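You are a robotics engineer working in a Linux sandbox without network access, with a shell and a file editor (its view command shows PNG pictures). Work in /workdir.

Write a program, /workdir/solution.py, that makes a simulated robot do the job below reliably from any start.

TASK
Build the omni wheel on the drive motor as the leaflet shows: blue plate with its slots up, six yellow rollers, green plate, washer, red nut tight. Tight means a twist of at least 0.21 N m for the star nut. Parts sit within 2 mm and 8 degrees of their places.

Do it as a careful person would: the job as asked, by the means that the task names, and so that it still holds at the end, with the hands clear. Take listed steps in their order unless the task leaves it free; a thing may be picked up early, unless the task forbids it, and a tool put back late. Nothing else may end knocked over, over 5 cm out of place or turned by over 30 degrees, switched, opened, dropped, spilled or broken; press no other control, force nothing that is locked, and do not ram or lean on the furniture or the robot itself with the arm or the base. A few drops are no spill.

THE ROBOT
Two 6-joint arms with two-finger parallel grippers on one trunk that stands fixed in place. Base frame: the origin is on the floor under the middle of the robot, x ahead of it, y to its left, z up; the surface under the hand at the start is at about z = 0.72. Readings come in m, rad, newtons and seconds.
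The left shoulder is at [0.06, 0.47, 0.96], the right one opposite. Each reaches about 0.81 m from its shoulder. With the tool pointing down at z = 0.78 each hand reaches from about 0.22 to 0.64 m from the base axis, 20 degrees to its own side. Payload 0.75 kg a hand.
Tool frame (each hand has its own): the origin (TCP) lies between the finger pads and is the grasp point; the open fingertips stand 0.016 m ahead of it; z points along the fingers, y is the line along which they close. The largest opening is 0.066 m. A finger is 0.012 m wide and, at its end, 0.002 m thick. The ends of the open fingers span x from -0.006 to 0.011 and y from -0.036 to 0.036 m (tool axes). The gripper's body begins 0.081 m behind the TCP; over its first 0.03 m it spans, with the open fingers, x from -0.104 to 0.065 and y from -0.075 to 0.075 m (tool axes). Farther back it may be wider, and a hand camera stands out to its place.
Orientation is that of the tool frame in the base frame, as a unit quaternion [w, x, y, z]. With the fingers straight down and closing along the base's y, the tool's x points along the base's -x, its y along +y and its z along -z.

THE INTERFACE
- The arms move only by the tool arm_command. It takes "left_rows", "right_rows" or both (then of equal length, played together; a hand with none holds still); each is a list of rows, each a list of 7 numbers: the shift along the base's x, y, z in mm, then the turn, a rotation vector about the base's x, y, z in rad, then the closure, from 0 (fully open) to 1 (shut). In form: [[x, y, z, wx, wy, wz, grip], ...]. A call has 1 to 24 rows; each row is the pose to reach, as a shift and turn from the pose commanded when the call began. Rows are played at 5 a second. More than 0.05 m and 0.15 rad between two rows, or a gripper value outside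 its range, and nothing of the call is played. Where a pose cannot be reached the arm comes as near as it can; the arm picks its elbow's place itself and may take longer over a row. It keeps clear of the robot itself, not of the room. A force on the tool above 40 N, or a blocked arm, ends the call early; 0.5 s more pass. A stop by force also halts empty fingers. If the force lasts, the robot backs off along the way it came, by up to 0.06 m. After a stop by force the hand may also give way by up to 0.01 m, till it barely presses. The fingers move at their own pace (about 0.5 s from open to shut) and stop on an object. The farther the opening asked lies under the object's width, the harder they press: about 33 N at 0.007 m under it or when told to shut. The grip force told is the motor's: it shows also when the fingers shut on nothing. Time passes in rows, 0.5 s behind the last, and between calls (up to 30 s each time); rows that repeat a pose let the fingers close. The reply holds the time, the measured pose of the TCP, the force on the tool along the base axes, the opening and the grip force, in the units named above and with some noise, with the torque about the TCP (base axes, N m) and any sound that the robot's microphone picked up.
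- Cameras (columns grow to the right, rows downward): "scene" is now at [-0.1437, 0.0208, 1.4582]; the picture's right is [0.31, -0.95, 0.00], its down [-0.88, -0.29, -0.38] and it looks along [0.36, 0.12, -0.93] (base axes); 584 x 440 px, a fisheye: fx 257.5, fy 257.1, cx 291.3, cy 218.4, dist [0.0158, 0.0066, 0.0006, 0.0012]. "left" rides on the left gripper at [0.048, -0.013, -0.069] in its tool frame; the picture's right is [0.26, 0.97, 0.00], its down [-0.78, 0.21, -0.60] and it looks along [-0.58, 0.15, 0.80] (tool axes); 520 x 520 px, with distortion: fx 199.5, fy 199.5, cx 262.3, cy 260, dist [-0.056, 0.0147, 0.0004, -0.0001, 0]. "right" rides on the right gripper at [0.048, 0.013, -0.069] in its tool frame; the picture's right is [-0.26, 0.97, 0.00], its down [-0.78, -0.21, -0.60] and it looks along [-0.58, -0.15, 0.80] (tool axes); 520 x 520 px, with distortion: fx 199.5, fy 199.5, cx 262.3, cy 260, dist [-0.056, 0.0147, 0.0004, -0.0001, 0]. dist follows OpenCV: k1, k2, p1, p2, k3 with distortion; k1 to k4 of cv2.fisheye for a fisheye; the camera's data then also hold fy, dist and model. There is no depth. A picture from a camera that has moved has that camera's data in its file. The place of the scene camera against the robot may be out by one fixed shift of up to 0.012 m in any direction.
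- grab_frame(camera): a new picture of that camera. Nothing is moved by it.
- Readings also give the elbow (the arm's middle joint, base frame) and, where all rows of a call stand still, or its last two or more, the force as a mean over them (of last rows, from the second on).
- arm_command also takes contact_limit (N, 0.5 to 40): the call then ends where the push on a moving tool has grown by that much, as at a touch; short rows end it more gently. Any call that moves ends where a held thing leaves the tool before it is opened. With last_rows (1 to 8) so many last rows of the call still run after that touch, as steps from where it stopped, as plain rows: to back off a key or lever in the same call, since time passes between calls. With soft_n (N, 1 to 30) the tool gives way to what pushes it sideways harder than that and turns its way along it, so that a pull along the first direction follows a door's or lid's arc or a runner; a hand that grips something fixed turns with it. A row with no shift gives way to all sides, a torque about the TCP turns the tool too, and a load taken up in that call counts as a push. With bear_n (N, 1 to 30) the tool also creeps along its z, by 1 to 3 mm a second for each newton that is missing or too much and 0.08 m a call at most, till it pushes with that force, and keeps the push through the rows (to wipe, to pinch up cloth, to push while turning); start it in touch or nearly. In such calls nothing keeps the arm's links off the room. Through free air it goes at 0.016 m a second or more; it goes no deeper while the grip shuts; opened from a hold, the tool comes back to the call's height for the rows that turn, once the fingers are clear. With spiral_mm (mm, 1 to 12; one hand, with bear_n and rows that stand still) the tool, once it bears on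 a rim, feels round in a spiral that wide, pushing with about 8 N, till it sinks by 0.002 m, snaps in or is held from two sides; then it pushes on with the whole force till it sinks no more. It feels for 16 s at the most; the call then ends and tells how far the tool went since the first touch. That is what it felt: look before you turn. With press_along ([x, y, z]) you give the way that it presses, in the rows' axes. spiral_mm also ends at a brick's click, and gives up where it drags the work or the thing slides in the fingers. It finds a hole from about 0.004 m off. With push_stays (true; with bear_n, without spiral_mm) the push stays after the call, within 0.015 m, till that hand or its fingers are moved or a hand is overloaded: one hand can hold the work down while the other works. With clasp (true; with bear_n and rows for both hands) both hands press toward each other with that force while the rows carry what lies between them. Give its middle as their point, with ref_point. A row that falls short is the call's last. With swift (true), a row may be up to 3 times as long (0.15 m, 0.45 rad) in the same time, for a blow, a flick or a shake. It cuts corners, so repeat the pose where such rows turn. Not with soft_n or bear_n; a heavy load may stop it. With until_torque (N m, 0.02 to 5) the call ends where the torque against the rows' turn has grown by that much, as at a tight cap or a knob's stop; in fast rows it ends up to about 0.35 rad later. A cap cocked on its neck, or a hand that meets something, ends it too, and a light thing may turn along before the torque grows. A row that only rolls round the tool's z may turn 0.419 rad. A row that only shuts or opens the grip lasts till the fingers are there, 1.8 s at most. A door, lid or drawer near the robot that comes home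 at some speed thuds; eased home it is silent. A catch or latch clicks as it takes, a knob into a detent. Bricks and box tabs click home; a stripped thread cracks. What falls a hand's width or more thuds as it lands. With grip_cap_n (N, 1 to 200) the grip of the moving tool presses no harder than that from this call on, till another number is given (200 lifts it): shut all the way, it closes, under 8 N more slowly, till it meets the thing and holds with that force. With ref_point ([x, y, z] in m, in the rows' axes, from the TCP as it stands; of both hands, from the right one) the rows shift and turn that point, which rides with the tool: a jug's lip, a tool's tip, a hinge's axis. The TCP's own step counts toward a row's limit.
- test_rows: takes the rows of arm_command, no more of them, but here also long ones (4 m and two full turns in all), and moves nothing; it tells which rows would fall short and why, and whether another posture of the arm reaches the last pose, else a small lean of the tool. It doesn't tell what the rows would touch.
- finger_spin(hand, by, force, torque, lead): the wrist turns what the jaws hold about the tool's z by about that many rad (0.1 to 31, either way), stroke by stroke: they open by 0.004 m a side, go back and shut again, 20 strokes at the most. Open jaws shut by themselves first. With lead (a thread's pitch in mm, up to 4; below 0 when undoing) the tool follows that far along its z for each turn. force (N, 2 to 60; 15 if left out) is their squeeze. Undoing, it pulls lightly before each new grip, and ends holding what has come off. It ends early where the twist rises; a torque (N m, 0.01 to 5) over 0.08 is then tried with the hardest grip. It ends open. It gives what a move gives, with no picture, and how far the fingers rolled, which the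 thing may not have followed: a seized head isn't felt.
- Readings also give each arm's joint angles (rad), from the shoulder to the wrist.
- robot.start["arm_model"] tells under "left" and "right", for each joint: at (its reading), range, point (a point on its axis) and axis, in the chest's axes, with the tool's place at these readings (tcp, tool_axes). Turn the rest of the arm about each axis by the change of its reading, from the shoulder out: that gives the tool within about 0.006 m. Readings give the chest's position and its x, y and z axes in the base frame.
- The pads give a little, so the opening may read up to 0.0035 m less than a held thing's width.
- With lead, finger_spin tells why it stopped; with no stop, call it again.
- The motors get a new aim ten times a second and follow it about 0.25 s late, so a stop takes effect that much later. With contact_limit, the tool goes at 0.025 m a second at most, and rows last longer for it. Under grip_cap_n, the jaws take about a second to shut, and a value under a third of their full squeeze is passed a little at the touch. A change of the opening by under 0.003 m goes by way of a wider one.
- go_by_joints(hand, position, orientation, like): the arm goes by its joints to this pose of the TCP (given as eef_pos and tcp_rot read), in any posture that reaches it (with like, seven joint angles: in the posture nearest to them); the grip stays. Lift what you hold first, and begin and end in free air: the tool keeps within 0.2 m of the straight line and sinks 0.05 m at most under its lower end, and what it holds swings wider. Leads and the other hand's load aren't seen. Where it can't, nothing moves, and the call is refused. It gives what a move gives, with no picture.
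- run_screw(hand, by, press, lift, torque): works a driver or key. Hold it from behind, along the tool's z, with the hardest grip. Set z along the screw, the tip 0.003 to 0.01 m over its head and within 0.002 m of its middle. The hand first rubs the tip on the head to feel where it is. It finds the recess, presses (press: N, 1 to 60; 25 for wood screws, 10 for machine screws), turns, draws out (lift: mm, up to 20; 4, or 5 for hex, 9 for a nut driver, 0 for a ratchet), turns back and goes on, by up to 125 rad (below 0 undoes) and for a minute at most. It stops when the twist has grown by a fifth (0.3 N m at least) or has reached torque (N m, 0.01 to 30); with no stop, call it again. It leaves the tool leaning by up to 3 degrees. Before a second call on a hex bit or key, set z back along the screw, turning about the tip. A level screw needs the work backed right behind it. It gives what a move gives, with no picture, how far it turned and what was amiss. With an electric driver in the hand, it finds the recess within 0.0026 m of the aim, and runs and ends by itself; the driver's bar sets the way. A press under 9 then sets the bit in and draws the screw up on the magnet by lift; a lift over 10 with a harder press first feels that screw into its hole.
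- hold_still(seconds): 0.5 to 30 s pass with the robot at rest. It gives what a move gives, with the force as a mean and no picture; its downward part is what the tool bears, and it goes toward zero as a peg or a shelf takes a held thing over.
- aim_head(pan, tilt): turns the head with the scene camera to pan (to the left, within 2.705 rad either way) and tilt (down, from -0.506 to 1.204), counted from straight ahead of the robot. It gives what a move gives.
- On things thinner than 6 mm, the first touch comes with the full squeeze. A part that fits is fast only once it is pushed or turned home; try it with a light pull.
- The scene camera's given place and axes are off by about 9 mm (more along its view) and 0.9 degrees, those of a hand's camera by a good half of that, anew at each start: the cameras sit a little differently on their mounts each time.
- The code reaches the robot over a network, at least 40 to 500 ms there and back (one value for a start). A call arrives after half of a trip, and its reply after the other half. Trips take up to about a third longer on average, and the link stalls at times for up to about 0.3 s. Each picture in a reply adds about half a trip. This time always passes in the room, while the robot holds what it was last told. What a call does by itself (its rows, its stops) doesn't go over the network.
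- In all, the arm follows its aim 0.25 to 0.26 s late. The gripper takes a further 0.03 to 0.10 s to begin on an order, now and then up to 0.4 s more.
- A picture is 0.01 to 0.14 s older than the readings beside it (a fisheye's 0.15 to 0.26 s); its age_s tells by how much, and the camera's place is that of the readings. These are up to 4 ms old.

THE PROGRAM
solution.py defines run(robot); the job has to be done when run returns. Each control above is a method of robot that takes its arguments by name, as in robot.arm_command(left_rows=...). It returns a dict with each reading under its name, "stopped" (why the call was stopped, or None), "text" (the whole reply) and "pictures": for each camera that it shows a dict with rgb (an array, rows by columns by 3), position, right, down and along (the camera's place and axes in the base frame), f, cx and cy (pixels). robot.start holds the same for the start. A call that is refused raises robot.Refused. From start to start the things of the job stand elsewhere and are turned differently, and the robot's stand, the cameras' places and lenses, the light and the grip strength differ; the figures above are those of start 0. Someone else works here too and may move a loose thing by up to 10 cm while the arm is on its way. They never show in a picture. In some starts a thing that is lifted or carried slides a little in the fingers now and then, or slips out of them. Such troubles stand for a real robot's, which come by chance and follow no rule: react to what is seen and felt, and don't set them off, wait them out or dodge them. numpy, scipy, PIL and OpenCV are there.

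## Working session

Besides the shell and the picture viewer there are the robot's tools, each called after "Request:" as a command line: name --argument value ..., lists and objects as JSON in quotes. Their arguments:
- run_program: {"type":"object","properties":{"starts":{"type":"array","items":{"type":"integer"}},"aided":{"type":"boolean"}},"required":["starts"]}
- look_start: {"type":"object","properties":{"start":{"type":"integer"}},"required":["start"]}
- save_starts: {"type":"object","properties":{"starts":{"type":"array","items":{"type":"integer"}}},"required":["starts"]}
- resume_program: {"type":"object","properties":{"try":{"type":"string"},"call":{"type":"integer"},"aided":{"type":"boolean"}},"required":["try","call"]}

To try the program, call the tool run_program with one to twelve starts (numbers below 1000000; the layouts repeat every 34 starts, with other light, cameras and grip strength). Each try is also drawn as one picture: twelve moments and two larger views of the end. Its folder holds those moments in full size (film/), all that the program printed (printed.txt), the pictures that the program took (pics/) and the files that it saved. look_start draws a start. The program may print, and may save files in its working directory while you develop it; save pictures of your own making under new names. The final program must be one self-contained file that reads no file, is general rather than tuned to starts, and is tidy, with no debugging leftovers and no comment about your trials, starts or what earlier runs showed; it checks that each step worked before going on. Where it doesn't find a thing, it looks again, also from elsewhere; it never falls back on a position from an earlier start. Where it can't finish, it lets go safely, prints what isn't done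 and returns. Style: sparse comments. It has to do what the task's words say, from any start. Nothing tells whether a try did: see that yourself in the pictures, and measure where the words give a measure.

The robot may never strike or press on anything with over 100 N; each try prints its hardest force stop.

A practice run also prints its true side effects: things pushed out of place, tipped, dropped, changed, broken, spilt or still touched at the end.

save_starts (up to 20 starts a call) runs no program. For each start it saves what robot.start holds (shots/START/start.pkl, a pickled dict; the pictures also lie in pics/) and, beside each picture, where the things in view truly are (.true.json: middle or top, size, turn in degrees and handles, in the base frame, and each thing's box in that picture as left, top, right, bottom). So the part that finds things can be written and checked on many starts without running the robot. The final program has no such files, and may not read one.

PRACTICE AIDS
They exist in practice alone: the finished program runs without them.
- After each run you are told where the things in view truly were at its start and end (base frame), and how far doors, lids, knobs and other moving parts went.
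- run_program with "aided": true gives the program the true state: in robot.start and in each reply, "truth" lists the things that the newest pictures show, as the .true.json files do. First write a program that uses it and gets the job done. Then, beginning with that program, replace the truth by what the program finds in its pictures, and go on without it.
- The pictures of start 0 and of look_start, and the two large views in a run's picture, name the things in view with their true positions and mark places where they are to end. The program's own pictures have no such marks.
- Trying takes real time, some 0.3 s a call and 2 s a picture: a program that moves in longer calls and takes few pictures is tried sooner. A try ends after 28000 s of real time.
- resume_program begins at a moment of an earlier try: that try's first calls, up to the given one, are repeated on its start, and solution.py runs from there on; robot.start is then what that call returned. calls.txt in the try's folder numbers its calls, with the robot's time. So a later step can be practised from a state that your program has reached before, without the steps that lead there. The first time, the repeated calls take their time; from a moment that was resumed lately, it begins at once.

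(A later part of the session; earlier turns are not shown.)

View /workdir/tmp/a.png

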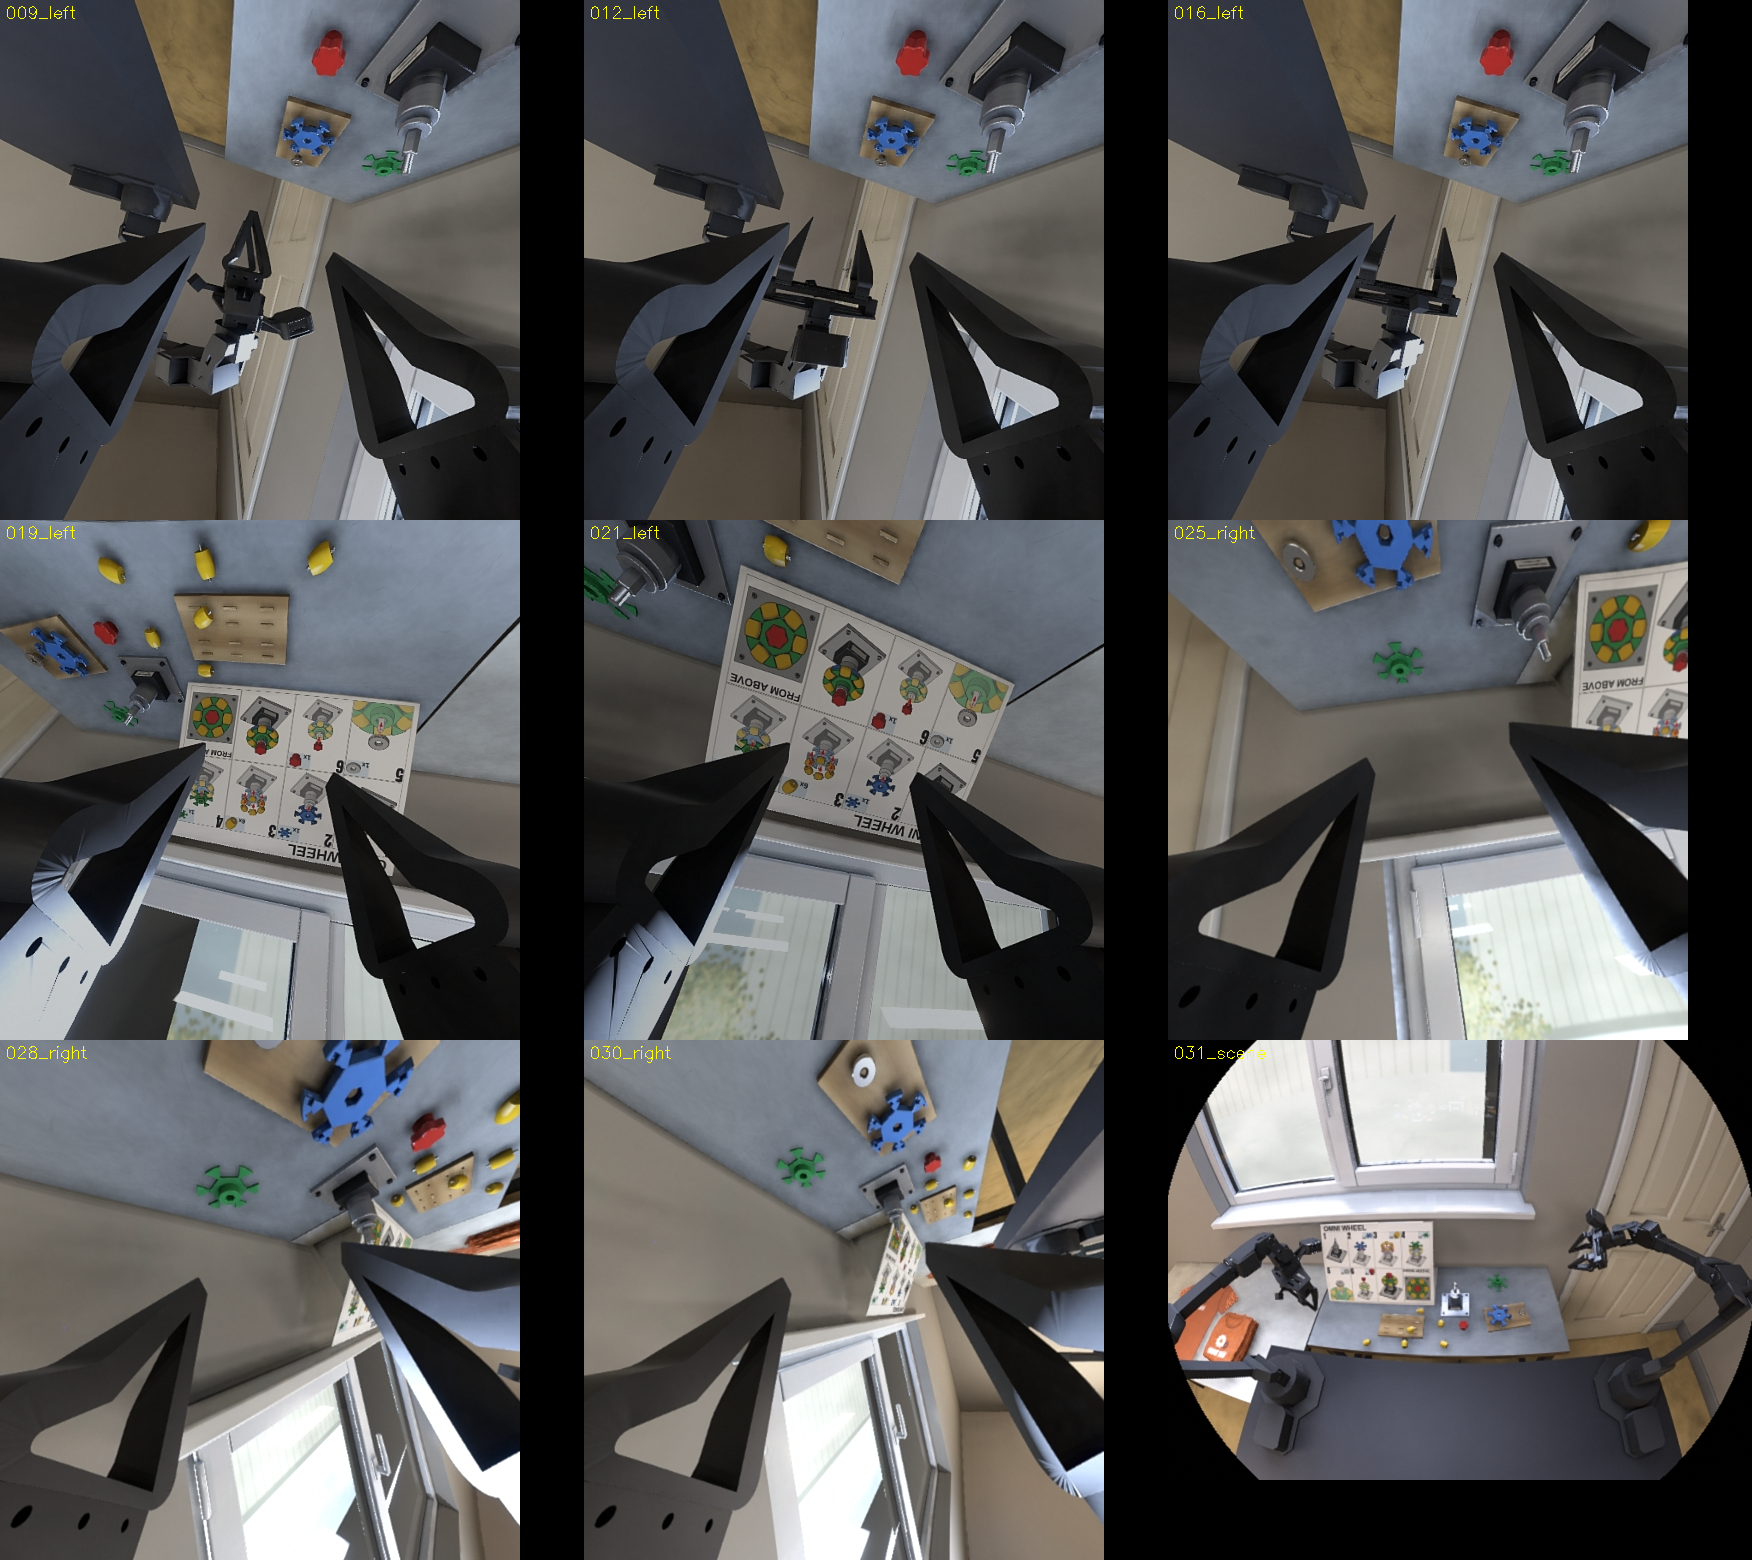

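```bash
cd /workdir && ls -la . src dev tmp runs && wc -l src/*.py dev/*
```

```text
.:
total 72
drwxr-xr-x 10 agent agent  4096 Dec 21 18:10 .
drwxr-xr-x 22 root  root   4096 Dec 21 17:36 ..
drwxr-xr-x  2 agent agent  4096 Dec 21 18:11 __pycache__
drwxr-xr-x  2 agent agent  4096 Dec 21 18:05 dev
drwxr-xr-x  2 agent agent  4096 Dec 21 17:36 pics
drwxr-xr-x 12 agent agent  4096 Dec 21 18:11 runs
drwxr-xr-x 36 agent agent  4096 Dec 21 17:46 shots
-rw-r--r--  1 agent agent 25421 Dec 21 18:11 solution.py
drwxr-xr-x  2 agent agent  4096 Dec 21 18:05 src
drwxr-xr-x  3 agent agent  4096 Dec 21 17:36 start0
drwxr-xr-x  2 agent agent  4096 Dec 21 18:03 tmp

dev:
total 28
drwxr-xr-x  2 agent agent 4096 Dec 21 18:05 .
drwxr-xr-x 10 agent agent 4096 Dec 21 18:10 ..
-rw-r--r--  1 agent agent 2035 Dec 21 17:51 cam.py
-rw-r--r--  1 agent agent 3701 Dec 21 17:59 lib.py
-rw-r--r--  1 agent agent  128 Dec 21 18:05 mk.sh
-rw-r--r--  1 agent agent 1032 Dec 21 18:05 xl.py
-rw-r--r--  1 agent agent 2349 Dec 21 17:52 xlib.py

runs:
total 48
drwxr-xr-x 12 agent agent 4096 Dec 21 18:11 .
drwxr-xr-x 10 agent agent 4096 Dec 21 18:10 ..
drwxr-xr-x  4 agent agent 4096 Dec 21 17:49 003_start0
drwxr-xr-x  4 agent agent 4096 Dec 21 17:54 004_start0
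drwxr-xr-x  4 agent agent 4096 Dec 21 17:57 005_start0
drwxr-xr-x  4 agent agent 4096 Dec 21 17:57 005_start12
drwxr-xr-x  4 agent agent 4096 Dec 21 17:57 005_start15
drwxr-xr-x  4 agent agent 4096 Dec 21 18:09 006_start12
drwxr-xr-x  4 agent agent 4096 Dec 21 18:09 006_start15
drwxr-xr-x  4 agent agent 4096 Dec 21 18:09 006_start28
drwxr-xr-x  4 agent agent 4096 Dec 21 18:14 007_start0
drwxr-xr-x  4 agent agent 4096 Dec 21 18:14 007_start12

src:
total 40
drwxr-xr-x  2 agent agent 4096 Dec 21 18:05 .
drwxr-xr-x 10 agent agent 4096 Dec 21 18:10 ..
-rw-r--r--  1 agent agent 1612 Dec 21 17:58 a_head.py
-rw-r--r--  1 agent agent 4256 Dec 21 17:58 b_view.py
-rw-r--r--  1 agent agent 3463 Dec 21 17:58 c_shape.py
-rw-r--r--  1 agent agent 5595 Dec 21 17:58 d_fit.py
-rw-r--r--  1 agent agent 7866 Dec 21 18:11 e_arm.py

tmp:
total 69044
drwxr-xr-x  2 agent agent     4096 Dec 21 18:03 .
drwxr-xr-x 10 agent agent     4096 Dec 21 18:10 ..
-rw-r--r--  1 agent agent  3289678 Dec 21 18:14 a.png
-rw-r--r--  1 agent agent  2488992 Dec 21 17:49 b.png
-rw-r--r--  1 agent agent 29336093 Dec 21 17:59 blue.pkl
-rw-r--r--  1 agent agent 26890794 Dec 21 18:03 blue2.pkl
-rw-r--r--  1 agent agent      635 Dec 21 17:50 crop.py
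-rw-r--r--  1 agent agent     1597 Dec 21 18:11 e.py
-rw-r--r--  1 agent agent      789 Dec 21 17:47 m.py
-rw-r--r--  1 agent agent  3036732 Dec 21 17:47 m0.png
-rw-r--r--  1 agent agent  3110255 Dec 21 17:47 m1.png
-rw-r--r--  1 agent agent  2496544 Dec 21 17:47 m2.png
-rw-r--r--  1 agent agent      597 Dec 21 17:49 mont.py
-rw-r--r--  1 agent agent      918 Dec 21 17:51 o.py
-rw-r--r--  1 agent agent     1242 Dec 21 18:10 t.py
   79 src/a_head.py
   98 src/b_view.py
   79 src/c_shape.py
  109 src/d_fit.py
  180 src/e_arm.py
   39 dev/cam.py
   57 dev/lib.py
    1 dev/mk.sh
   18 dev/xl.py
   36 dev/xlib.py
  696 total
```

```bash
cd /workdir && cat src/a_head.py src/b_view.py src/c_shape.py
```

```text
"""Builds the omni wheel on the drive motor: blue plate, six rollers, green plate, washer, nut."""
import cv2
import numpy as np
from scipy import ndimage
from scipy.spatial import ConvexHull
from scipy.spatial.transform import Rotation

MM = 1e-3
DEG = np.pi / 180
SIXTH = np.pi / 3
UP = np.array([0.0, 0.0, 1.0])
HANDS = ("left", "right")


# ---------------------------------------------------------------- rigid motions

def rot(v):
    return Rotation.from_rotvec(v).as_matrix()


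def rotvec(R):
    return Rotation.from_matrix(R).as_rotvec()


def rz(a):
    c, s = np.cos(a), np.sin(a)
    return np.array([[c, -s, 0], [s, c, 0], [0, 0, 1.0]])


def pose(p=(0, 0, 0), R=None):
    T = np.eye(4)
    T[:3, 3] = p
    if R is not None:
        T[:3, :3] = R
    return T


def inv(T):
    return pose(-T[:3, :3].T @ T[:3, 3], T[:3, :3].T)


def apply(T, X):
    return np.asarray(X) @ T[:3, :3].T + T[:3, 3]


def shifted(T, d):
    return pose(T[:3, 3] + d, T[:3, :3])


def unit(v):
    return v / np.maximum(np.linalg.norm(v, axis=-1, keepdims=True), 1e-12)


def wrap(a, period=2 * np.pi):
    return (a + period / 2) % period - period / 2


def heading(v):
    return np.arctan2(v[1], v[0])


def flat(a):
    return np.array([np.cos(a), np.sin(a), 0.0])


def gap(A, B):
    """Shift and turn that lead from pose A to pose B."""
    return np.r_[B[:3, 3] - A[:3, 3], rotvec(B[:3, :3] @ A[:3, :3].T)]


def nudged(T, d):
    return pose(T[:3, 3] + d[:3], rot(d[3:]) @ T[:3, :3])


def turn_between(a, b):
    axis = np.cross(a, b)
    return rot(unit(axis) * np.arctan2(np.linalg.norm(axis), a @ b))


# ---------------------------------------------------------------- pictures

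class View:
    """One picture with its lens; T is the camera's pose."""

    def __init__(self, pic):
        self.rgb = np.asarray(pic["rgb"], np.float32)
        u, _, v = np.linalg.svd(np.array([pic["right"], pic["down"], pic["along"]], float).T)
        self.T = pose(pic["position"], u @ v)
        self.f = np.array([pic["f"], pic.get("fy", pic["f"])])
        self.c = np.array([pic["cx"], pic["cy"]])
        self.k = np.r_[pic.get("dist", []), np.zeros(5)]
        self.fisheye = pic.get("model") == "fisheye"
        self.size = np.array(self.rgb.shape[1::-1])
        self.maps = {}

    def _bend(self, r2):
        k = self.k
        if self.fisheye:
            return 1 + r2 * (k[0] + r2 * (k[1] + r2 * (k[2] + r2 * k[3])))
        return 1 + r2 * (k[0] + r2 * (k[1] + r2 * k[4]))

    def _skew(self, a):
        x, y, k = a[..., 0], a[..., 1], self.k
        r2 = x * x + y * y
        return np.stack([2 * k[2] * x * y + k[3] * (r2 + 2 * x * x),
                         k[2] * (r2 + 2 * y * y) + 2 * k[3] * x * y], -1)

    def project(self, X):
        """Pixels of points given in the camera's frame."""
        if self.fisheye:
            r = np.maximum(np.hypot(X[..., 0], X[..., 1]), 1e-9)
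            t = np.arctan2(r, X[..., 2])
            a = X[..., :2] * (t * self._bend(t * t) / r)[..., None]
        else:
            a = np.clip(X[..., :2] / np.maximum(X[..., 2:], 1e-4), -4, 4)
            a = a * self._bend((a * a).sum(-1))[..., None] + self._skew(a)
        return a * self.f + self.c

    def rays(self, uv):
        d = (np.asarray(uv, float) - self.c) / self.f
        a = d
        for _ in range(12):
            a = (d if self.fisheye else d - self._skew(a)) / self._bend((a * a).sum(-1))[..., None]
        if self.fisheye:
            t = np.maximum(np.linalg.norm(a, axis=-1, keepdims=True), 1e-9)
            return np.concatenate([a * np.sin(t) / t, np.cos(t)], -1)
        return unit(np.concatenate([a, np.ones_like(a[..., :1])], -1))

    def pixels(self, X):
        return self.project(apply(inv(self.T), X))

    def on_level(self, uv, z):
        r = self.rays(uv) @ self.T[:3, :3].T
        return self.T[:3, 3] + r * ((z - self.T[2, 3]) / np.minimum(r[..., 2], -1e-3))[..., None]

    def inside(self, uv, margin=3):
        return ((uv > margin) & (uv < self.size - 1 - margin)).all(-1)

    def sample(self, image, uv):
        shape = uv.shape[:-1]
        if uv.size == 0:
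            return np.zeros(shape + image.shape[2:], np.float32)
        m = uv.reshape(shape[0], -1, 2).astype(np.float32)
        out = cv2.remap(image, m, None, cv2.INTER_LINEAR, borderMode=cv2.BORDER_REPLICATE)
        return out.reshape(shape + image.shape[2:])

    def colour(self, name):
        """How much each pixel looks like the plastic of that colour, 0 to 1."""
        if name not in self.maps:
            r, g, b = np.moveaxis(cv2.GaussianBlur(self.balanced(), (0, 0), 0.6), -1, 0)
            top = np.maximum(np.maximum(r, g), b) + 12
            if name == "blue":
                v = ramp((b - r) / top, 0.22, 0.42) * ramp((b - g) / top, 0.04, 0.14)
            elif name == "green":
                v = ramp((g - r) / top, 0.15, 0.35) * ramp((g - b) / top, 0.05, 0.20)
            elif name == "red":
                v = ramp((r - g) / top, 0.25, 0.45) * ramp((g - b) / top, 0.25, 0.12)
            else:
                v = ramp((g - b) / top, 0.25, 0.45) * ramp((r - g) / top, 0.42, 0.30) * ramp((r - g) / top, -0.15, -0.05)
            self.maps[name] = v.astype(np.float32)
        return self.maps[name]

    def balanced(self):
        """The picture with the colour cast taken out, going by its greyish parts."""
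        if "balanced" not in self.maps:
            px = self.rgb[::4, ::4].reshape(-1, 3)
            top, low = px.max(1), px.min(1)
            grey = px[(top > 50) & (top < 245) & (top - low < 0.33 * top)]
            cast = np.median(grey / grey.mean(1, keepdims=True), 0) if len(grey) > 200 else np.ones(3)
            self.maps["balanced"] = self.rgb / cast.astype(np.float32)
        return self.maps["balanced"]


def ramp(v, zero, one):
    return np.clip((v - zero) / (one - zero), 0, 1)


# ---------------------------------------------------------------- shapes

class Shape:
    """A union of convex pieces, with points strewn along their edges."""

    def __init__(self, pieces, spacing=0.8 * MM):
        planes, self.starts, rows = [], [], []
        for index, corners in enumerate(pieces):
            hull = ConvexHull(corners)
            self.starts.append(sum(map(len, planes)))
            planes.append(hull.equations[np.unique(hull.equations.round(6), axis=0, return_index=True)[1]])
            for i, (tri, near) in enumerate(zip(hull.simplices, hull.neighbors)):
                for k, j in enumerate(near):
                    n1, n2 = hull.equations[i, :3], hull.equations[j, :3]
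                    if j < i or n1 @ n2 > 1 - 1e-7:
                        continue
                    a, b = corners[np.delete(tri, k)]
                    length = np.linalg.norm(b - a)
                    count = max(1, round(length / spacing))
                    for s in (np.arange(count) + 0.5) / count:
                        rows.append(np.r_[a + s * (b - a), (b - a) / length, n1, n2, length / count, index])
        self.planes = np.vstack(planes).astype(np.float32)
        rows = np.array(rows)
        open_air = self.depth(rows[:, :3] + 0.1 * MM * unit(rows[:, 6:9] + rows[:, 9:12])) > 0.03 * MM
        rows = rows[open_air]
        self.points, self.tangents, self.n1, self.n2 = (rows[:, i:i + 3] for i in (0, 3, 6, 9))
        self.lengths, self.piece = rows[:, 12], rows[:, 13].astype(int)
        self.corners = np.vstack(pieces)

    def depth(self, X):
        """Roughly how far points lie outside the shape."""
        d = X @ self.planes[:, :3].T + self.planes[:, 3]
        return np.maximum.reduceat(d, self.starts, axis=1).min(1)

    def reach(self, eye, directions):
        """Length of each ray up to the shape, infinite where it misses."""
        slope = directions.astype(np.float32) @ self.planes[:, :3].T
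        slope[slope == 0] = 1e-12
        t = -(self.planes[:, :3] @ eye + self.planes[:, 3]).astype(np.float32) / slope
        enter = np.maximum.reduceat(np.where(slope < 0, t, 0), self.starts, axis=1)
        leave = np.minimum.reduceat(np.where(slope > 0, t, np.inf), self.starts, axis=1)
        return np.where(enter < leave, enter, np.inf).min(1)

    def reach_from_camera(self, T, rays):
        return self.reach(inv(T)[:3, 3], rays @ T[:3, :3])


def prism(outline, z0, z1):
    outline = np.asarray(outline, float)
    return np.vstack([np.c_[outline, np.full(len(outline), z)] for z in (z0, z1)]) * MM


def ring(radius, n, phase=0.0):
    a = phase + 2 * np.pi * np.arange(n) / n
    return radius * np.c_[np.cos(a), np.sin(a)]


def lathe(profile, n=32):
    """A convex body of revolution from (radius, height) pairs in mm."""
    return np.vstack([np.c_[ring(r, n), np.full(n, z)] for r, z in profile]) * MM


def sixfold(pieces):
    return [p @ rz(k * SIXTH).T for k in range(6) for p in pieces]


def hex_sector(inner, outer, z0, z1):
    t = np.tan(SIXTH / 2)
    return prism([(inner, -inner * t), (inner, inner * t), (outer, outer * t), (outer, -outer * t)], z0, z1)


def post(core, half, rim, z0, z1):
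    """The wedge between two roller pockets."""
    first = np.arcsin(half / rim)
    arc = [rim * flat(a)[:2] for a in np.linspace(first, SIXTH - first, 5)]
    foot = np.array([core, half, 0])
    return prism(arc + [foot[:2], (rz(SIXTH) @ (foot * [1, -1, 1]))[:2]], z0, z1)
```

```bash
cd /workdir && cat src/d_fit.py src/e_arm.py dev/mk.sh dev/xl.py dev/lib.py
```

```text
# ---------------------------------------------------------------- fitting shapes to pictures

def outline(view, shape, T, others=(), creases=False, clear=2.5):
    """Visible edge points of a shape at pose T in the camera's frame.

    Gives their indices, pixels and outward normals in the picture."""
    eye = inv(T)[:3, 3]
    sight = shape.points - eye
    f1, f2 = (sight * shape.n1).sum(1) < 0, (sight * shape.n2).sum(1) < 0
    wanted = f1 != f2
    if creases:
        wanted |= f1 & f2 & ((shape.n1 * shape.n2).sum(1) < 0.8)
    idx = np.flatnonzero(wanted)
    X = apply(T, shape.points[idx])
    uv = view.project(X)
    along = view.project(X + 0.1 * MM * shape.tangents[idx] @ T[:3, :3].T) - uv
    normal = unit(along[:, ::-1] * [1, -1])
    side = view.project(X + 0.1 * MM * (shape.n1[idx] + shape.n2[idx]) @ T[:3, :3].T) - uv
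    normal *= np.where((normal * side).sum(1) < 0, -1, 1)[:, None]
    ok = view.inside(uv, 5) & (X[:, 2] > 0.01) & (np.linalg.norm(along, axis=1) > 0.02 * view.f[0] * MM / X[:, 2])
    idx, X, uv, normal = idx[ok], X[ok], uv[ok], normal[ok]
    if len(idx) == 0:
        return idx, uv, normal
    far = np.linalg.norm(X, axis=1)
    if creases:
        ok = shape.reach_from_camera(T, view.rays(uv + 0.3 * normal)) > far - 1.0 * MM
    else:
        ok = np.ones(len(idx), bool)
        for d in (0.3, clear):
            ok[ok] = np.isinf(shape.reach_from_camera(T, view.rays(uv[ok] + d * normal[ok])))
    for other, where in others:
        for d in (-clear, clear):
            ok[ok] = other.reach_from_camera(where, view.rays(uv[ok] + d * normal[ok])) > far[ok]
    return idx[ok], uv[ok], normal[ok]


def colour_edges(view, colour, uv, normal, span):
    """Offsets along the normals to where the colour ends, and how sure each is."""
    steps = np.arange(-span - 2, span + 2.01, 0.5)
    v = view.sample(view.colour(colour), uv[:, None] + steps[:, None] * normal[:, None])
    drop = (v[:, :-8] + v[:, 2:-6] - v[:, 6:-2] - v[:, 8:]) / 2
    steps = steps[4:-4]
    best = np.argmax(drop * np.exp(-0.5 * (steps / (1.2 * span)) ** 2), 1)
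    sure = drop[np.arange(len(uv)), best]
    offset = steps[best]
    fine = np.arange(-2.5, 2.51, 0.5)
    for _ in range(2):
        c = view.sample(view.rgb, uv[:, None] + (offset[:, None] + fine)[..., None] * normal[:, None])
        inner, outer = c[:, :2].mean(1), c[:, -2:].mean(1)
        across = inner - outer
        share = ((c - outer[:, None]) * across[:, None]).sum(-1) / ((across * across).sum(-1)[:, None] + 1)
        offset = offset + np.clip(np.clip(share, 0, 1).sum(1) * 0.5 - 2.75, -1.2, 1.2)
    return offset, ramp(sure, 0.2, 0.5)


def plain_edges(view, uv, normal, span):
    """The same for any edge, whatever its colours."""
    steps = np.arange(-span - 1.5, span + 1.51, 0.5)
    along = normal[:, None, ::-1] * [1, -1]
    at = uv[:, None] + steps[:, None] * normal[:, None]
    c = sum(view.sample(view.rgb, at + s * along) for s in (-1, 0, 1)) / 3
    rise = np.linalg.norm(c[:, 4:] - c[:, :-4], axis=-1) / ((c[:, 4:] + c[:, :-4]).mean(-1) + 60)
    steps = steps[2:-2]
    peak = (rise[:, 1:-1] >= rise[:, :-2]) & (rise[:, 1:-1] >= rise[:, 2:])
    worth = np.minimum(rise[:, 1:-1], 0.25) * peak * np.exp(-0.5 * (steps[1:-1] / (0.6 * span)) ** 2)
    best, row = np.argmax(worth, 1) + 1, np.arange(len(uv))
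    a, b, c = rise[row, best - 1], rise[row, best], rise[row, best + 1]
    offset = steps[best] + 0.5 * np.clip((a - c) / (2 * (a - 2 * b + c) - 1e-9), -0.5, 0.5)
    return offset, ramp(b, 0.03, 0.12) * (worth.max(1) > 0)


class Fit:
    """A shape's pose in the camera's frame, with what the picture tells about it."""

    def __init__(self, T, info, share, count, rms):
        self.T, self.info, self.share, self.count, self.rms = T, info, share, count, rms


def fit_shape(view, shape, T, colour=None, others=(), prior=None, spans=(8, 5, 3, 2, 2)):
    """Moves the pose T till the shape's edges lie on the picture's.

    prior is (pose, 6x6 information) for shifts and turns about the shape's origin."""
    T0, firm = prior if prior else (T, np.diag([1 / 0.05 ** 2] * 3 + [1 / 0.5 ** 2] * 3))
    info, share, count, rms = np.zeros((6, 6)), 0.0, 0, 9.0
    for span in spans:
        idx, uv, normal = outline(view, shape, T, others, creases=colour is None)
        if len(idx) < 12:
            return Fit(T, np.zeros((6, 6)), 0.0, 0, 9.0)
        offset, sure = colour_edges(view, colour, uv, normal, span) if colour else plain_edges(view, uv, normal, span)
        goal = uv + offset[:, None] * normal
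        X = apply(T, shape.points[idx])
        # Neighbouring pixels tell much the same, so a point counts by the length that it stands for.
        weight = np.minimum(shape.lengths[idx] * view.f[0] / X[:, 2], 4) / 4
        for _ in range(3):
            X = apply(T, shape.points[idx])
            at = view.project(X)
            slope = np.stack([((view.project(X + 1e-5 * e) - at) * normal).sum(1) for e in np.eye(3)], 1) / 1e-5
            J = np.c_[slope, np.cross(X - T[:3, 3], slope)]
            miss = ((goal - at) * normal).sum(1)
            scale = 0.25 * span
            w = weight * sure / (1 + (miss / scale) ** 2) ** 2 / max(scale, 0.5) ** 2
            info = J.T @ (J * w[:, None])
            T = nudged(T, np.linalg.solve(info + firm, J.T @ (w * miss) + firm @ gap(T, T0)))
        good = (np.abs(miss) < 1.0) & (sure > 0.3)
        share, count = (weight * good).sum() / weight.sum(), (weight * good).sum()
        rms = np.sqrt((w * miss ** 2).sum() / max(w.sum(), 1e-9))
    return Fit(T, info, share, count, rms)


# ---------------------------------------------------------------- arms

def rx(a):
    c, s = np.cos(a), np.sin(a)
    return np.array([[1.0, 0, 0], [0, c, -s], [0, s, c]])


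def ry(a):
    c, s = np.cos(a), np.sin(a)
    return np.array([[c, 0, s], [0, 1.0, 0], [-s, 0, c]])


DOWN = np.diag([-1.0, 1.0, -1.0])
AHEAD = ry(np.pi / 2)


def facing(yaw, lean=0.0, side=0.0):
    """Fingers down, the camera looking along yaw; lean tips them that way, side to the left of it."""
    return rz(yaw) @ ry(-lean) @ rx(side) @ DOWN


class Chain:
    """Kinematics of one arm. The angles are signed as for the right arm."""

    def __init__(self, model, chest):
        points = np.array(model["point"])
        self.shoulder = points[1] + chest
        upper = points[3] - points[1]
        self.upper = np.linalg.norm(upper)
        self.fore = np.linalg.norm(points[5] - points[3])
        self.hand = np.linalg.norm(model["tcp"] - points[5])
        self.crook = np.arcsin(upper @ np.cross(model["axis"][1], UP) / self.upper) - model["at"][1]
        mirror = np.sign(model["axis"][0][2])
        self.signs = np.array([mirror, 1, 1, mirror, 1, mirror])
        self.limits = np.array(model["range"])[[0, 1, 3, 4, 5, 6]]

    def frames(self, q):
        """The tool's pose, and each joint's axis and a point on it."""
        A = rz(q[0])
        elbow = self.shoulder + self.upper * (A @ ry(q[1] + self.crook))[:, 2]
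        B = A @ ry(q[1] + q[2] - np.pi / 2)
        wrist = elbow + self.fore * B[:, 0]
        C = B @ rx(q[3]) @ ry(q[4])
        T = pose(wrist + self.hand * C[:, 0], C @ rx(q[5]) @ AHEAD)
        return (T, np.array([UP, A[:, 1], A[:, 1], B[:, 0], C[:, 1], C[:, 0]]),
                np.array([self.shoulder, self.shoulder, elbow, wrist, wrist, wrist]))

    def fk(self, q):
        return self.frames(q)[0]

    def jacobian(self, q):
        T, axes, points = self.frames(q)
        return np.c_[np.cross(axes, T[:3, 3] - points), axes].T

    def ik(self, T):
        """Joint angles for a pose, elbow up and wrist bent down; None beyond the reach."""
        w = T[:3, 3] - self.hand * T[:3, 2] - self.shoulder
        far = np.linalg.norm(w)
        bend = (far ** 2 - self.upper ** 2 - self.fore ** 2) / (2 * self.upper * self.fore)
        if abs(bend) > 1:
            return None
        bend = np.arccos(bend)
        q0 = heading(w)
        q1 = (np.arctan2(np.hypot(w[0], w[1]), w[2]) - self.crook
              - np.arctan2(self.fore * np.sin(bend), self.upper + self.fore * np.cos(bend)))
        q2 = bend + self.crook
        M = (rz(q0) @ ry(q1 + q2 - np.pi / 2)).T @ T[:3, :3] @ AHEAD.T
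        return np.array([q0, q1, q2, np.arctan2(M[1, 0], -M[2, 0]), np.arccos(np.clip(M[0, 0], -1, 1)),
                         np.arctan2(M[0, 1], M[0, 2])])

    def ease(self, q):
        """Room in rad to the nearest limit, stretched elbow or straight wrist."""
        if q is None:
            return -1.0
        return min((q - self.limits[:, 0]).min(), (self.limits[:, 1] - q).min(), q[2] - self.crook - 0.2, q[4] - 0.2)


class Interrupted(Exception):
    """A move ended early."""


class Arm:
    """Moves one arm to a fraction of a millimetre by leading each joint through its friction."""

    WIDE = 0.066

    def __init__(self, robot, name):
        self.robot, self.name = robot, name
        self.chain = Chain(robot.start["arm_model"][name], np.array(robot.start["chest position"]))
        self.lag = np.array([0.005, 0.012, 0.010, 0.018, 0.004, 0.004])
        self.bias = np.zeros(6)
        self.doubt = np.tile(np.diag([0.004, 0.004]) ** 2, (6, 1, 1))
        self.closure = 0.0
        self.read(robot.start)
        self.sent = self.q.copy()

    def read(self, reply):
        self.q = np.array(reply[self.name + "_joint angles"])[[0, 1, 3, 4, 5, 6]] * self.chain.signs
        self.T = self.chain.fk(self.q)
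        self.opening = reply[self.name + "_opening"]
        self.squeeze = reply[self.name + "_grip_force"]
        self.force = np.array(reply[self.name + "_wrist_force"])
        self.reply = reply

    def send(self, path, closure=None, **options):
        """Plays joint aims as rows; closure is one value, or one for each."""
        closures = np.broadcast_to(self.closure if closure is None else closure, len(path))
        for i in range(0, len(path), 24):
            T0 = self.chain.fk(self.sent)
            rows = [[*(gap(T0, self.chain.fk(q)) * [1e3, 1e3, 1e3, 1, 1, 1]).tolist(), float(c)]
                    for q, c in zip(path[i:i + 24], closures[i:i + 24])]
            self.read(self.robot.arm_command(**{self.name + "_rows": rows}, **options))
            self.sent, self.closure = np.array(path[i:i + 24][-1]), rows[-1][6]
            if self.reply["stopped"]:
                self.sent = self.q + self.bias
                self.doubt[:, 0, 0] = 0.02 ** 2
                raise Interrupted(self.reply["stopped"])

    def jump(self, T):
        """Goes to a pose by the robot's own joint move, which also pins down the commanded pose."""
        x, y, z, w = Rotation.from_matrix(T[:3, :3]).as_quat().tolist()
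        self.read(self.robot.go_by_joints(hand=self.name, position=T[:3, 3].tolist(), orientation=[w, x, y, z]))
        self.sent = self.chain.ik(T)

    def divide(self, a, b, step):
        """Joint aims from a to b, a row apart."""
        poses = [self.chain.fk(a + (b - a) * s) for s in np.linspace(0, 1, 9)]
        rate = max(max(np.linalg.norm(d[:3]) / step, np.linalg.norm(d[3:]) / 0.12)
                   for d in map(gap, poses, poses[1:]))
        n = max(1, int(np.ceil(8 * rate)))
        return [a + (b - a) * (i + 1) / n for i in range(n)]

    def follow(self, path, closure=None, learn=True, rest=True, **options):
        """Takes the joints through these angles."""
        path = np.array(path)
        steps = np.diff(np.vstack([self.q, path]), axis=0)
        way = np.zeros(6)
        aims = []
        for q, step in zip(path, steps):
            way = np.where(np.abs(step) > 1.5e-4, np.sign(step), way)
            aims.append(q + self.bias + self.lag * way)
        before, aim = self.q, aims[-1]
        aims = self.divide(self.sent, aims[0], 0.045)[:-1] + aims + [aim]
        if rest:
            aims.append(path[-1] + self.bias)
        self.send(aims, closure, **options)
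        travel = np.abs(steps).sum(0)
        self.doubt += (0.0004 + 0.004 * np.minimum(travel.max(), 0.7)) ** 2 * np.diag([1, 0.3])
        for j in np.flatnonzero(way if learn else []):
            h = np.array([1, way[j]])
            surprise = aim[j] - self.q[j] - self.bias[j] - self.lag[j] * way[j]
            slid = (self.q[j] - before[j]) * way[j] > 0.001 or travel[j] > 0.03
            if slid or surprise * way[j] > 0:
                gain = self.doubt[j] @ h / (h @ self.doubt[j] @ h + self.NOISE[j] ** 2)
                self.bias[j] += gain[0] * surprise
                self.lag[j] = np.clip(self.lag[j] + gain[1] * surprise, 0, 0.05)
                self.doubt[j] -= np.outer(gain, h @ self.doubt[j])

    NOISE = np.array([0.0008, 0.001, 0.0015, 0.003, 0.002, 0.003])

    def line(self, A, B, step):
        d = gap(A, B)
        n = max(1, int(np.ceil(max(np.linalg.norm(d[:3]) / step, np.linalg.norm(d[3:]) / 0.1))))
        path = [self.chain.ik(nudged(A, d * (i + 1) / n)) for i in range(n)]
        if min(map(self.chain.ease, path)) < -0.12:
            raise Interrupted("out of reach")
        return path

    def slide(self, T, step=0.02, **options):
        """Moves the tool in a straight line."""
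        self.follow(self.line(self.T, T, step), **options)

    def swing(self, q, step=0.035, **options):
        """Moves by the joints."""
        self.follow(self.divide(self.q, q, step), **options)

    def jaws(self, width, **options):
        self.send([self.sent] * 2, np.clip(1 - width / self.WIDE, 0, 1), **options)


cd /workdir; cat $(ls src/*.py | grep -v z_run) dev/xl.py ${1:-tmp/e.py} > solution.py; python3 -m py_compile solution.py; date
import pickle,time
np.set_printoptions(precision=4,suppress=True,linewidth=200)
_LOG=[]; _SHOTS=[]
def L(*a): _LOG.append(' '.join(str(x) for x in a))
def mmdeg(g): return np.round(g*[1e3,1e3,1e3,1/DEG,1/DEG,1/DEG],1)
def shot(robot,arm,tag=''):
    r=robot.grab_frame(camera=arm.name); _SHOTS.append(dict(cam=arm.name,tag=tag,pic=r['pictures'][arm.name],truth=r.get('truth'),T=arm.T.copy(),q=arm.q.copy(),sent=arm.sent.copy(),opening=arm.opening,read={k:v for k,v in arm.reply.items() if k not in('pictures','truth','text')})); return View(r['pictures'][arm.name])
def run(robot):
    t0=time.time()
    try: main(robot)
    except Exception:
        import traceback; L(traceback.format_exc()); print(traceback.format_exc()[-600:])
    open('log.txt','w').write('\n'.join(_LOG)+'\n'); pickle.dump((_SHOTS,robot.start.get('arm_model')),open('log.pkl','wb')); print('real',round(time.time()-t0))
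def truth(t):
    t=t['things'] if isinstance(t,dict) else t
    d={}
    for x in t: d.setdefault(x['name'],[]).append(x)
    return d
import glob,pickle,json,os,time,sys
for _f in sorted(glob.glob('/workdir/src/*.py')): exec(compile(open(_f).read(),_f,'exec'))
np.set_printoptions(precision=4,suppress=True,linewidth=200)
def loadview(path):
    d=json.load(open(path[:-4]+'.json')); d['rgb']=cv2.imread(path)[:,:,::-1].copy(); return View(d)
def draw(view,items,r=None,size=520,centre=None,text=''):
    """items: (shape,T,creases,others)"""
    P=[]
    for it in items:
        idx,uv,n=outline(view,it[0],it[1],it[3] if len(it)>3 else (),creases=it[2] if len(it)>2 else False); P.append(uv)
    A=P[0] if len(P[0]) else np.array([[0,0],[520,520.]])
    c=(A.min(0)+A.max(0))/2 if centre is None else np.array(centre,float); r=r or (A.max(0)-A.min(0)).max()/2*1.15+4
    s=size/2/r; M=np.array([[s,0,size/2-s*c[0]],[0,s,size/2-s*c[1]]])
    im=cv2.warpAffine(np.clip(view.rgb,0,255).astype(np.uint8)[:,:,::-1].copy(),M,(size,size),flags=cv2.INTER_CUBIC)
    for uv,col in zip(P,[(0,0,255),(255,0,255),(0,255,0),(255,255,0)]*9):
        for q in uv*s+M[:,2]: cv2.circle(im,(int(q[0]*8),int(q[1]*8)),6,col,-1,cv2.LINE_AA,3)
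    cv2.putText(im,text,(4,16),0,0.5,(0,255,255),1)
    return im
def sheet(ims,cols,out='/workdir/tmp/a.png'):
    ims=list(ims); H=max(i.shape[0] for i in ims);W=max(i.shape[1] for i in ims)
    ims=[cv2.copyMakeBorder(i,0,H-i.shape[0],0,W-i.shape[1],0) for i in ims]
    while len(ims)%cols: ims.append(ims[0]*0)
    cv2.imwrite(out,np.vstack([np.hstack(ims[i:i+cols]) for i in range(0,len(ims),cols)]))
def orthoim(view,T,z,half,res,img=None):
    g=np.arange(-half,half+1e-9,res); X,Y=np.meshgrid(g,-g)
    uv=view.project(apply(T,np.stack([X,Y,X*0+z],-1)*MM)).astype(np.float32)
    return cv2.remap(view.rgb if img is None else img,uv,None,cv2.INTER_CUBIC)
def truth(t):
    t=t['things'] if isinstance(t,dict) else t
    d={}
    for x in t: d.setdefault(x['name'],[]).append(x)
    return d
def tune(build,par,obs,colour,iters=4,free=None,spans=(4,2,2),verbose=True):
    """obs: list of [view,T,others]; par: dict. Joint fit of dimensions and poses."""
    names=free or list(par)
    for it in range(iters):
        S=build(**par); Sd=[build(**{**par,n:par[n]+0.25}) for n in names]
        H=np.zeros((len(names),)*2); g=np.zeros(len(names)); sh=[]
        for o in obs:
            v=o[0]; oth=o[2] if len(o)>2 else ()
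            f=fit_shape(v,S,o[1],colour,oth,spans=spans); o[1]=T=f.T; sh.append((f.share,f.rms))
            idx,uv,n=outline(v,S,T,oth,creases=colour is None)
            if len(idx)<12: continue
            off,sure=colour_edges(v,colour,uv,n,2.5) if colour else plain_edges(v,uv,n,2.5)
            X=apply(T,S.points[idx]); slope=np.stack([((v.project(X+1e-5*e)-uv)*n).sum(1) for e in np.eye(3)],1)/1e-5
            J=np.c_[slope,np.cross(X-T[:3,3],slope)]; K=[]
            for D in Sd:
                d=np.linalg.norm(S.points[idx][:,None]-D.points[None],axis=-1)+2e-3*(np.abs(S.n1[idx]+S.n2[idx])[:,None].sum(-1)*0+np.linalg.norm((S.n1[idx]+S.n2[idx])[:,None]-(D.n1+D.n2)[None],axis=-1))
                j=d.argmin(1); e=D.points[j]-S.points[idx]; e-=S.tangents[idx]*(e*S.tangents[idx]).sum(1)[:,None]
                K.append(((e@T[:3,:3].T)*slope).sum(1)/0.25)
            K=np.array(K).T; w=sure/(1+(off/0.9)**2)**2*np.minimum(S.lengths[idx]*v.f[0]/X[:,2],4)/4
            A=J.T@(J*w[:,None])+np.diag([1e2]*3+[1.]*3); B=J.T@(K*w[:,None]); Ai=np.linalg.inv(A)
            H+=K.T@(K*w[:,None])-B.T@Ai@B; g+=K.T@(w*off)-B.T@Ai@(J.T@(w*off))
        d=np.linalg.solve(H+np.eye(len(names))*2,g)
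        for n,x in zip(names,d): par[n]+=float(np.clip(1.3*x,-1.5,1.5))
        if verbose: print(np.round(np.mean(sh,0),3),{k:round(x,2) for k,x in par.items()})
    return par
```

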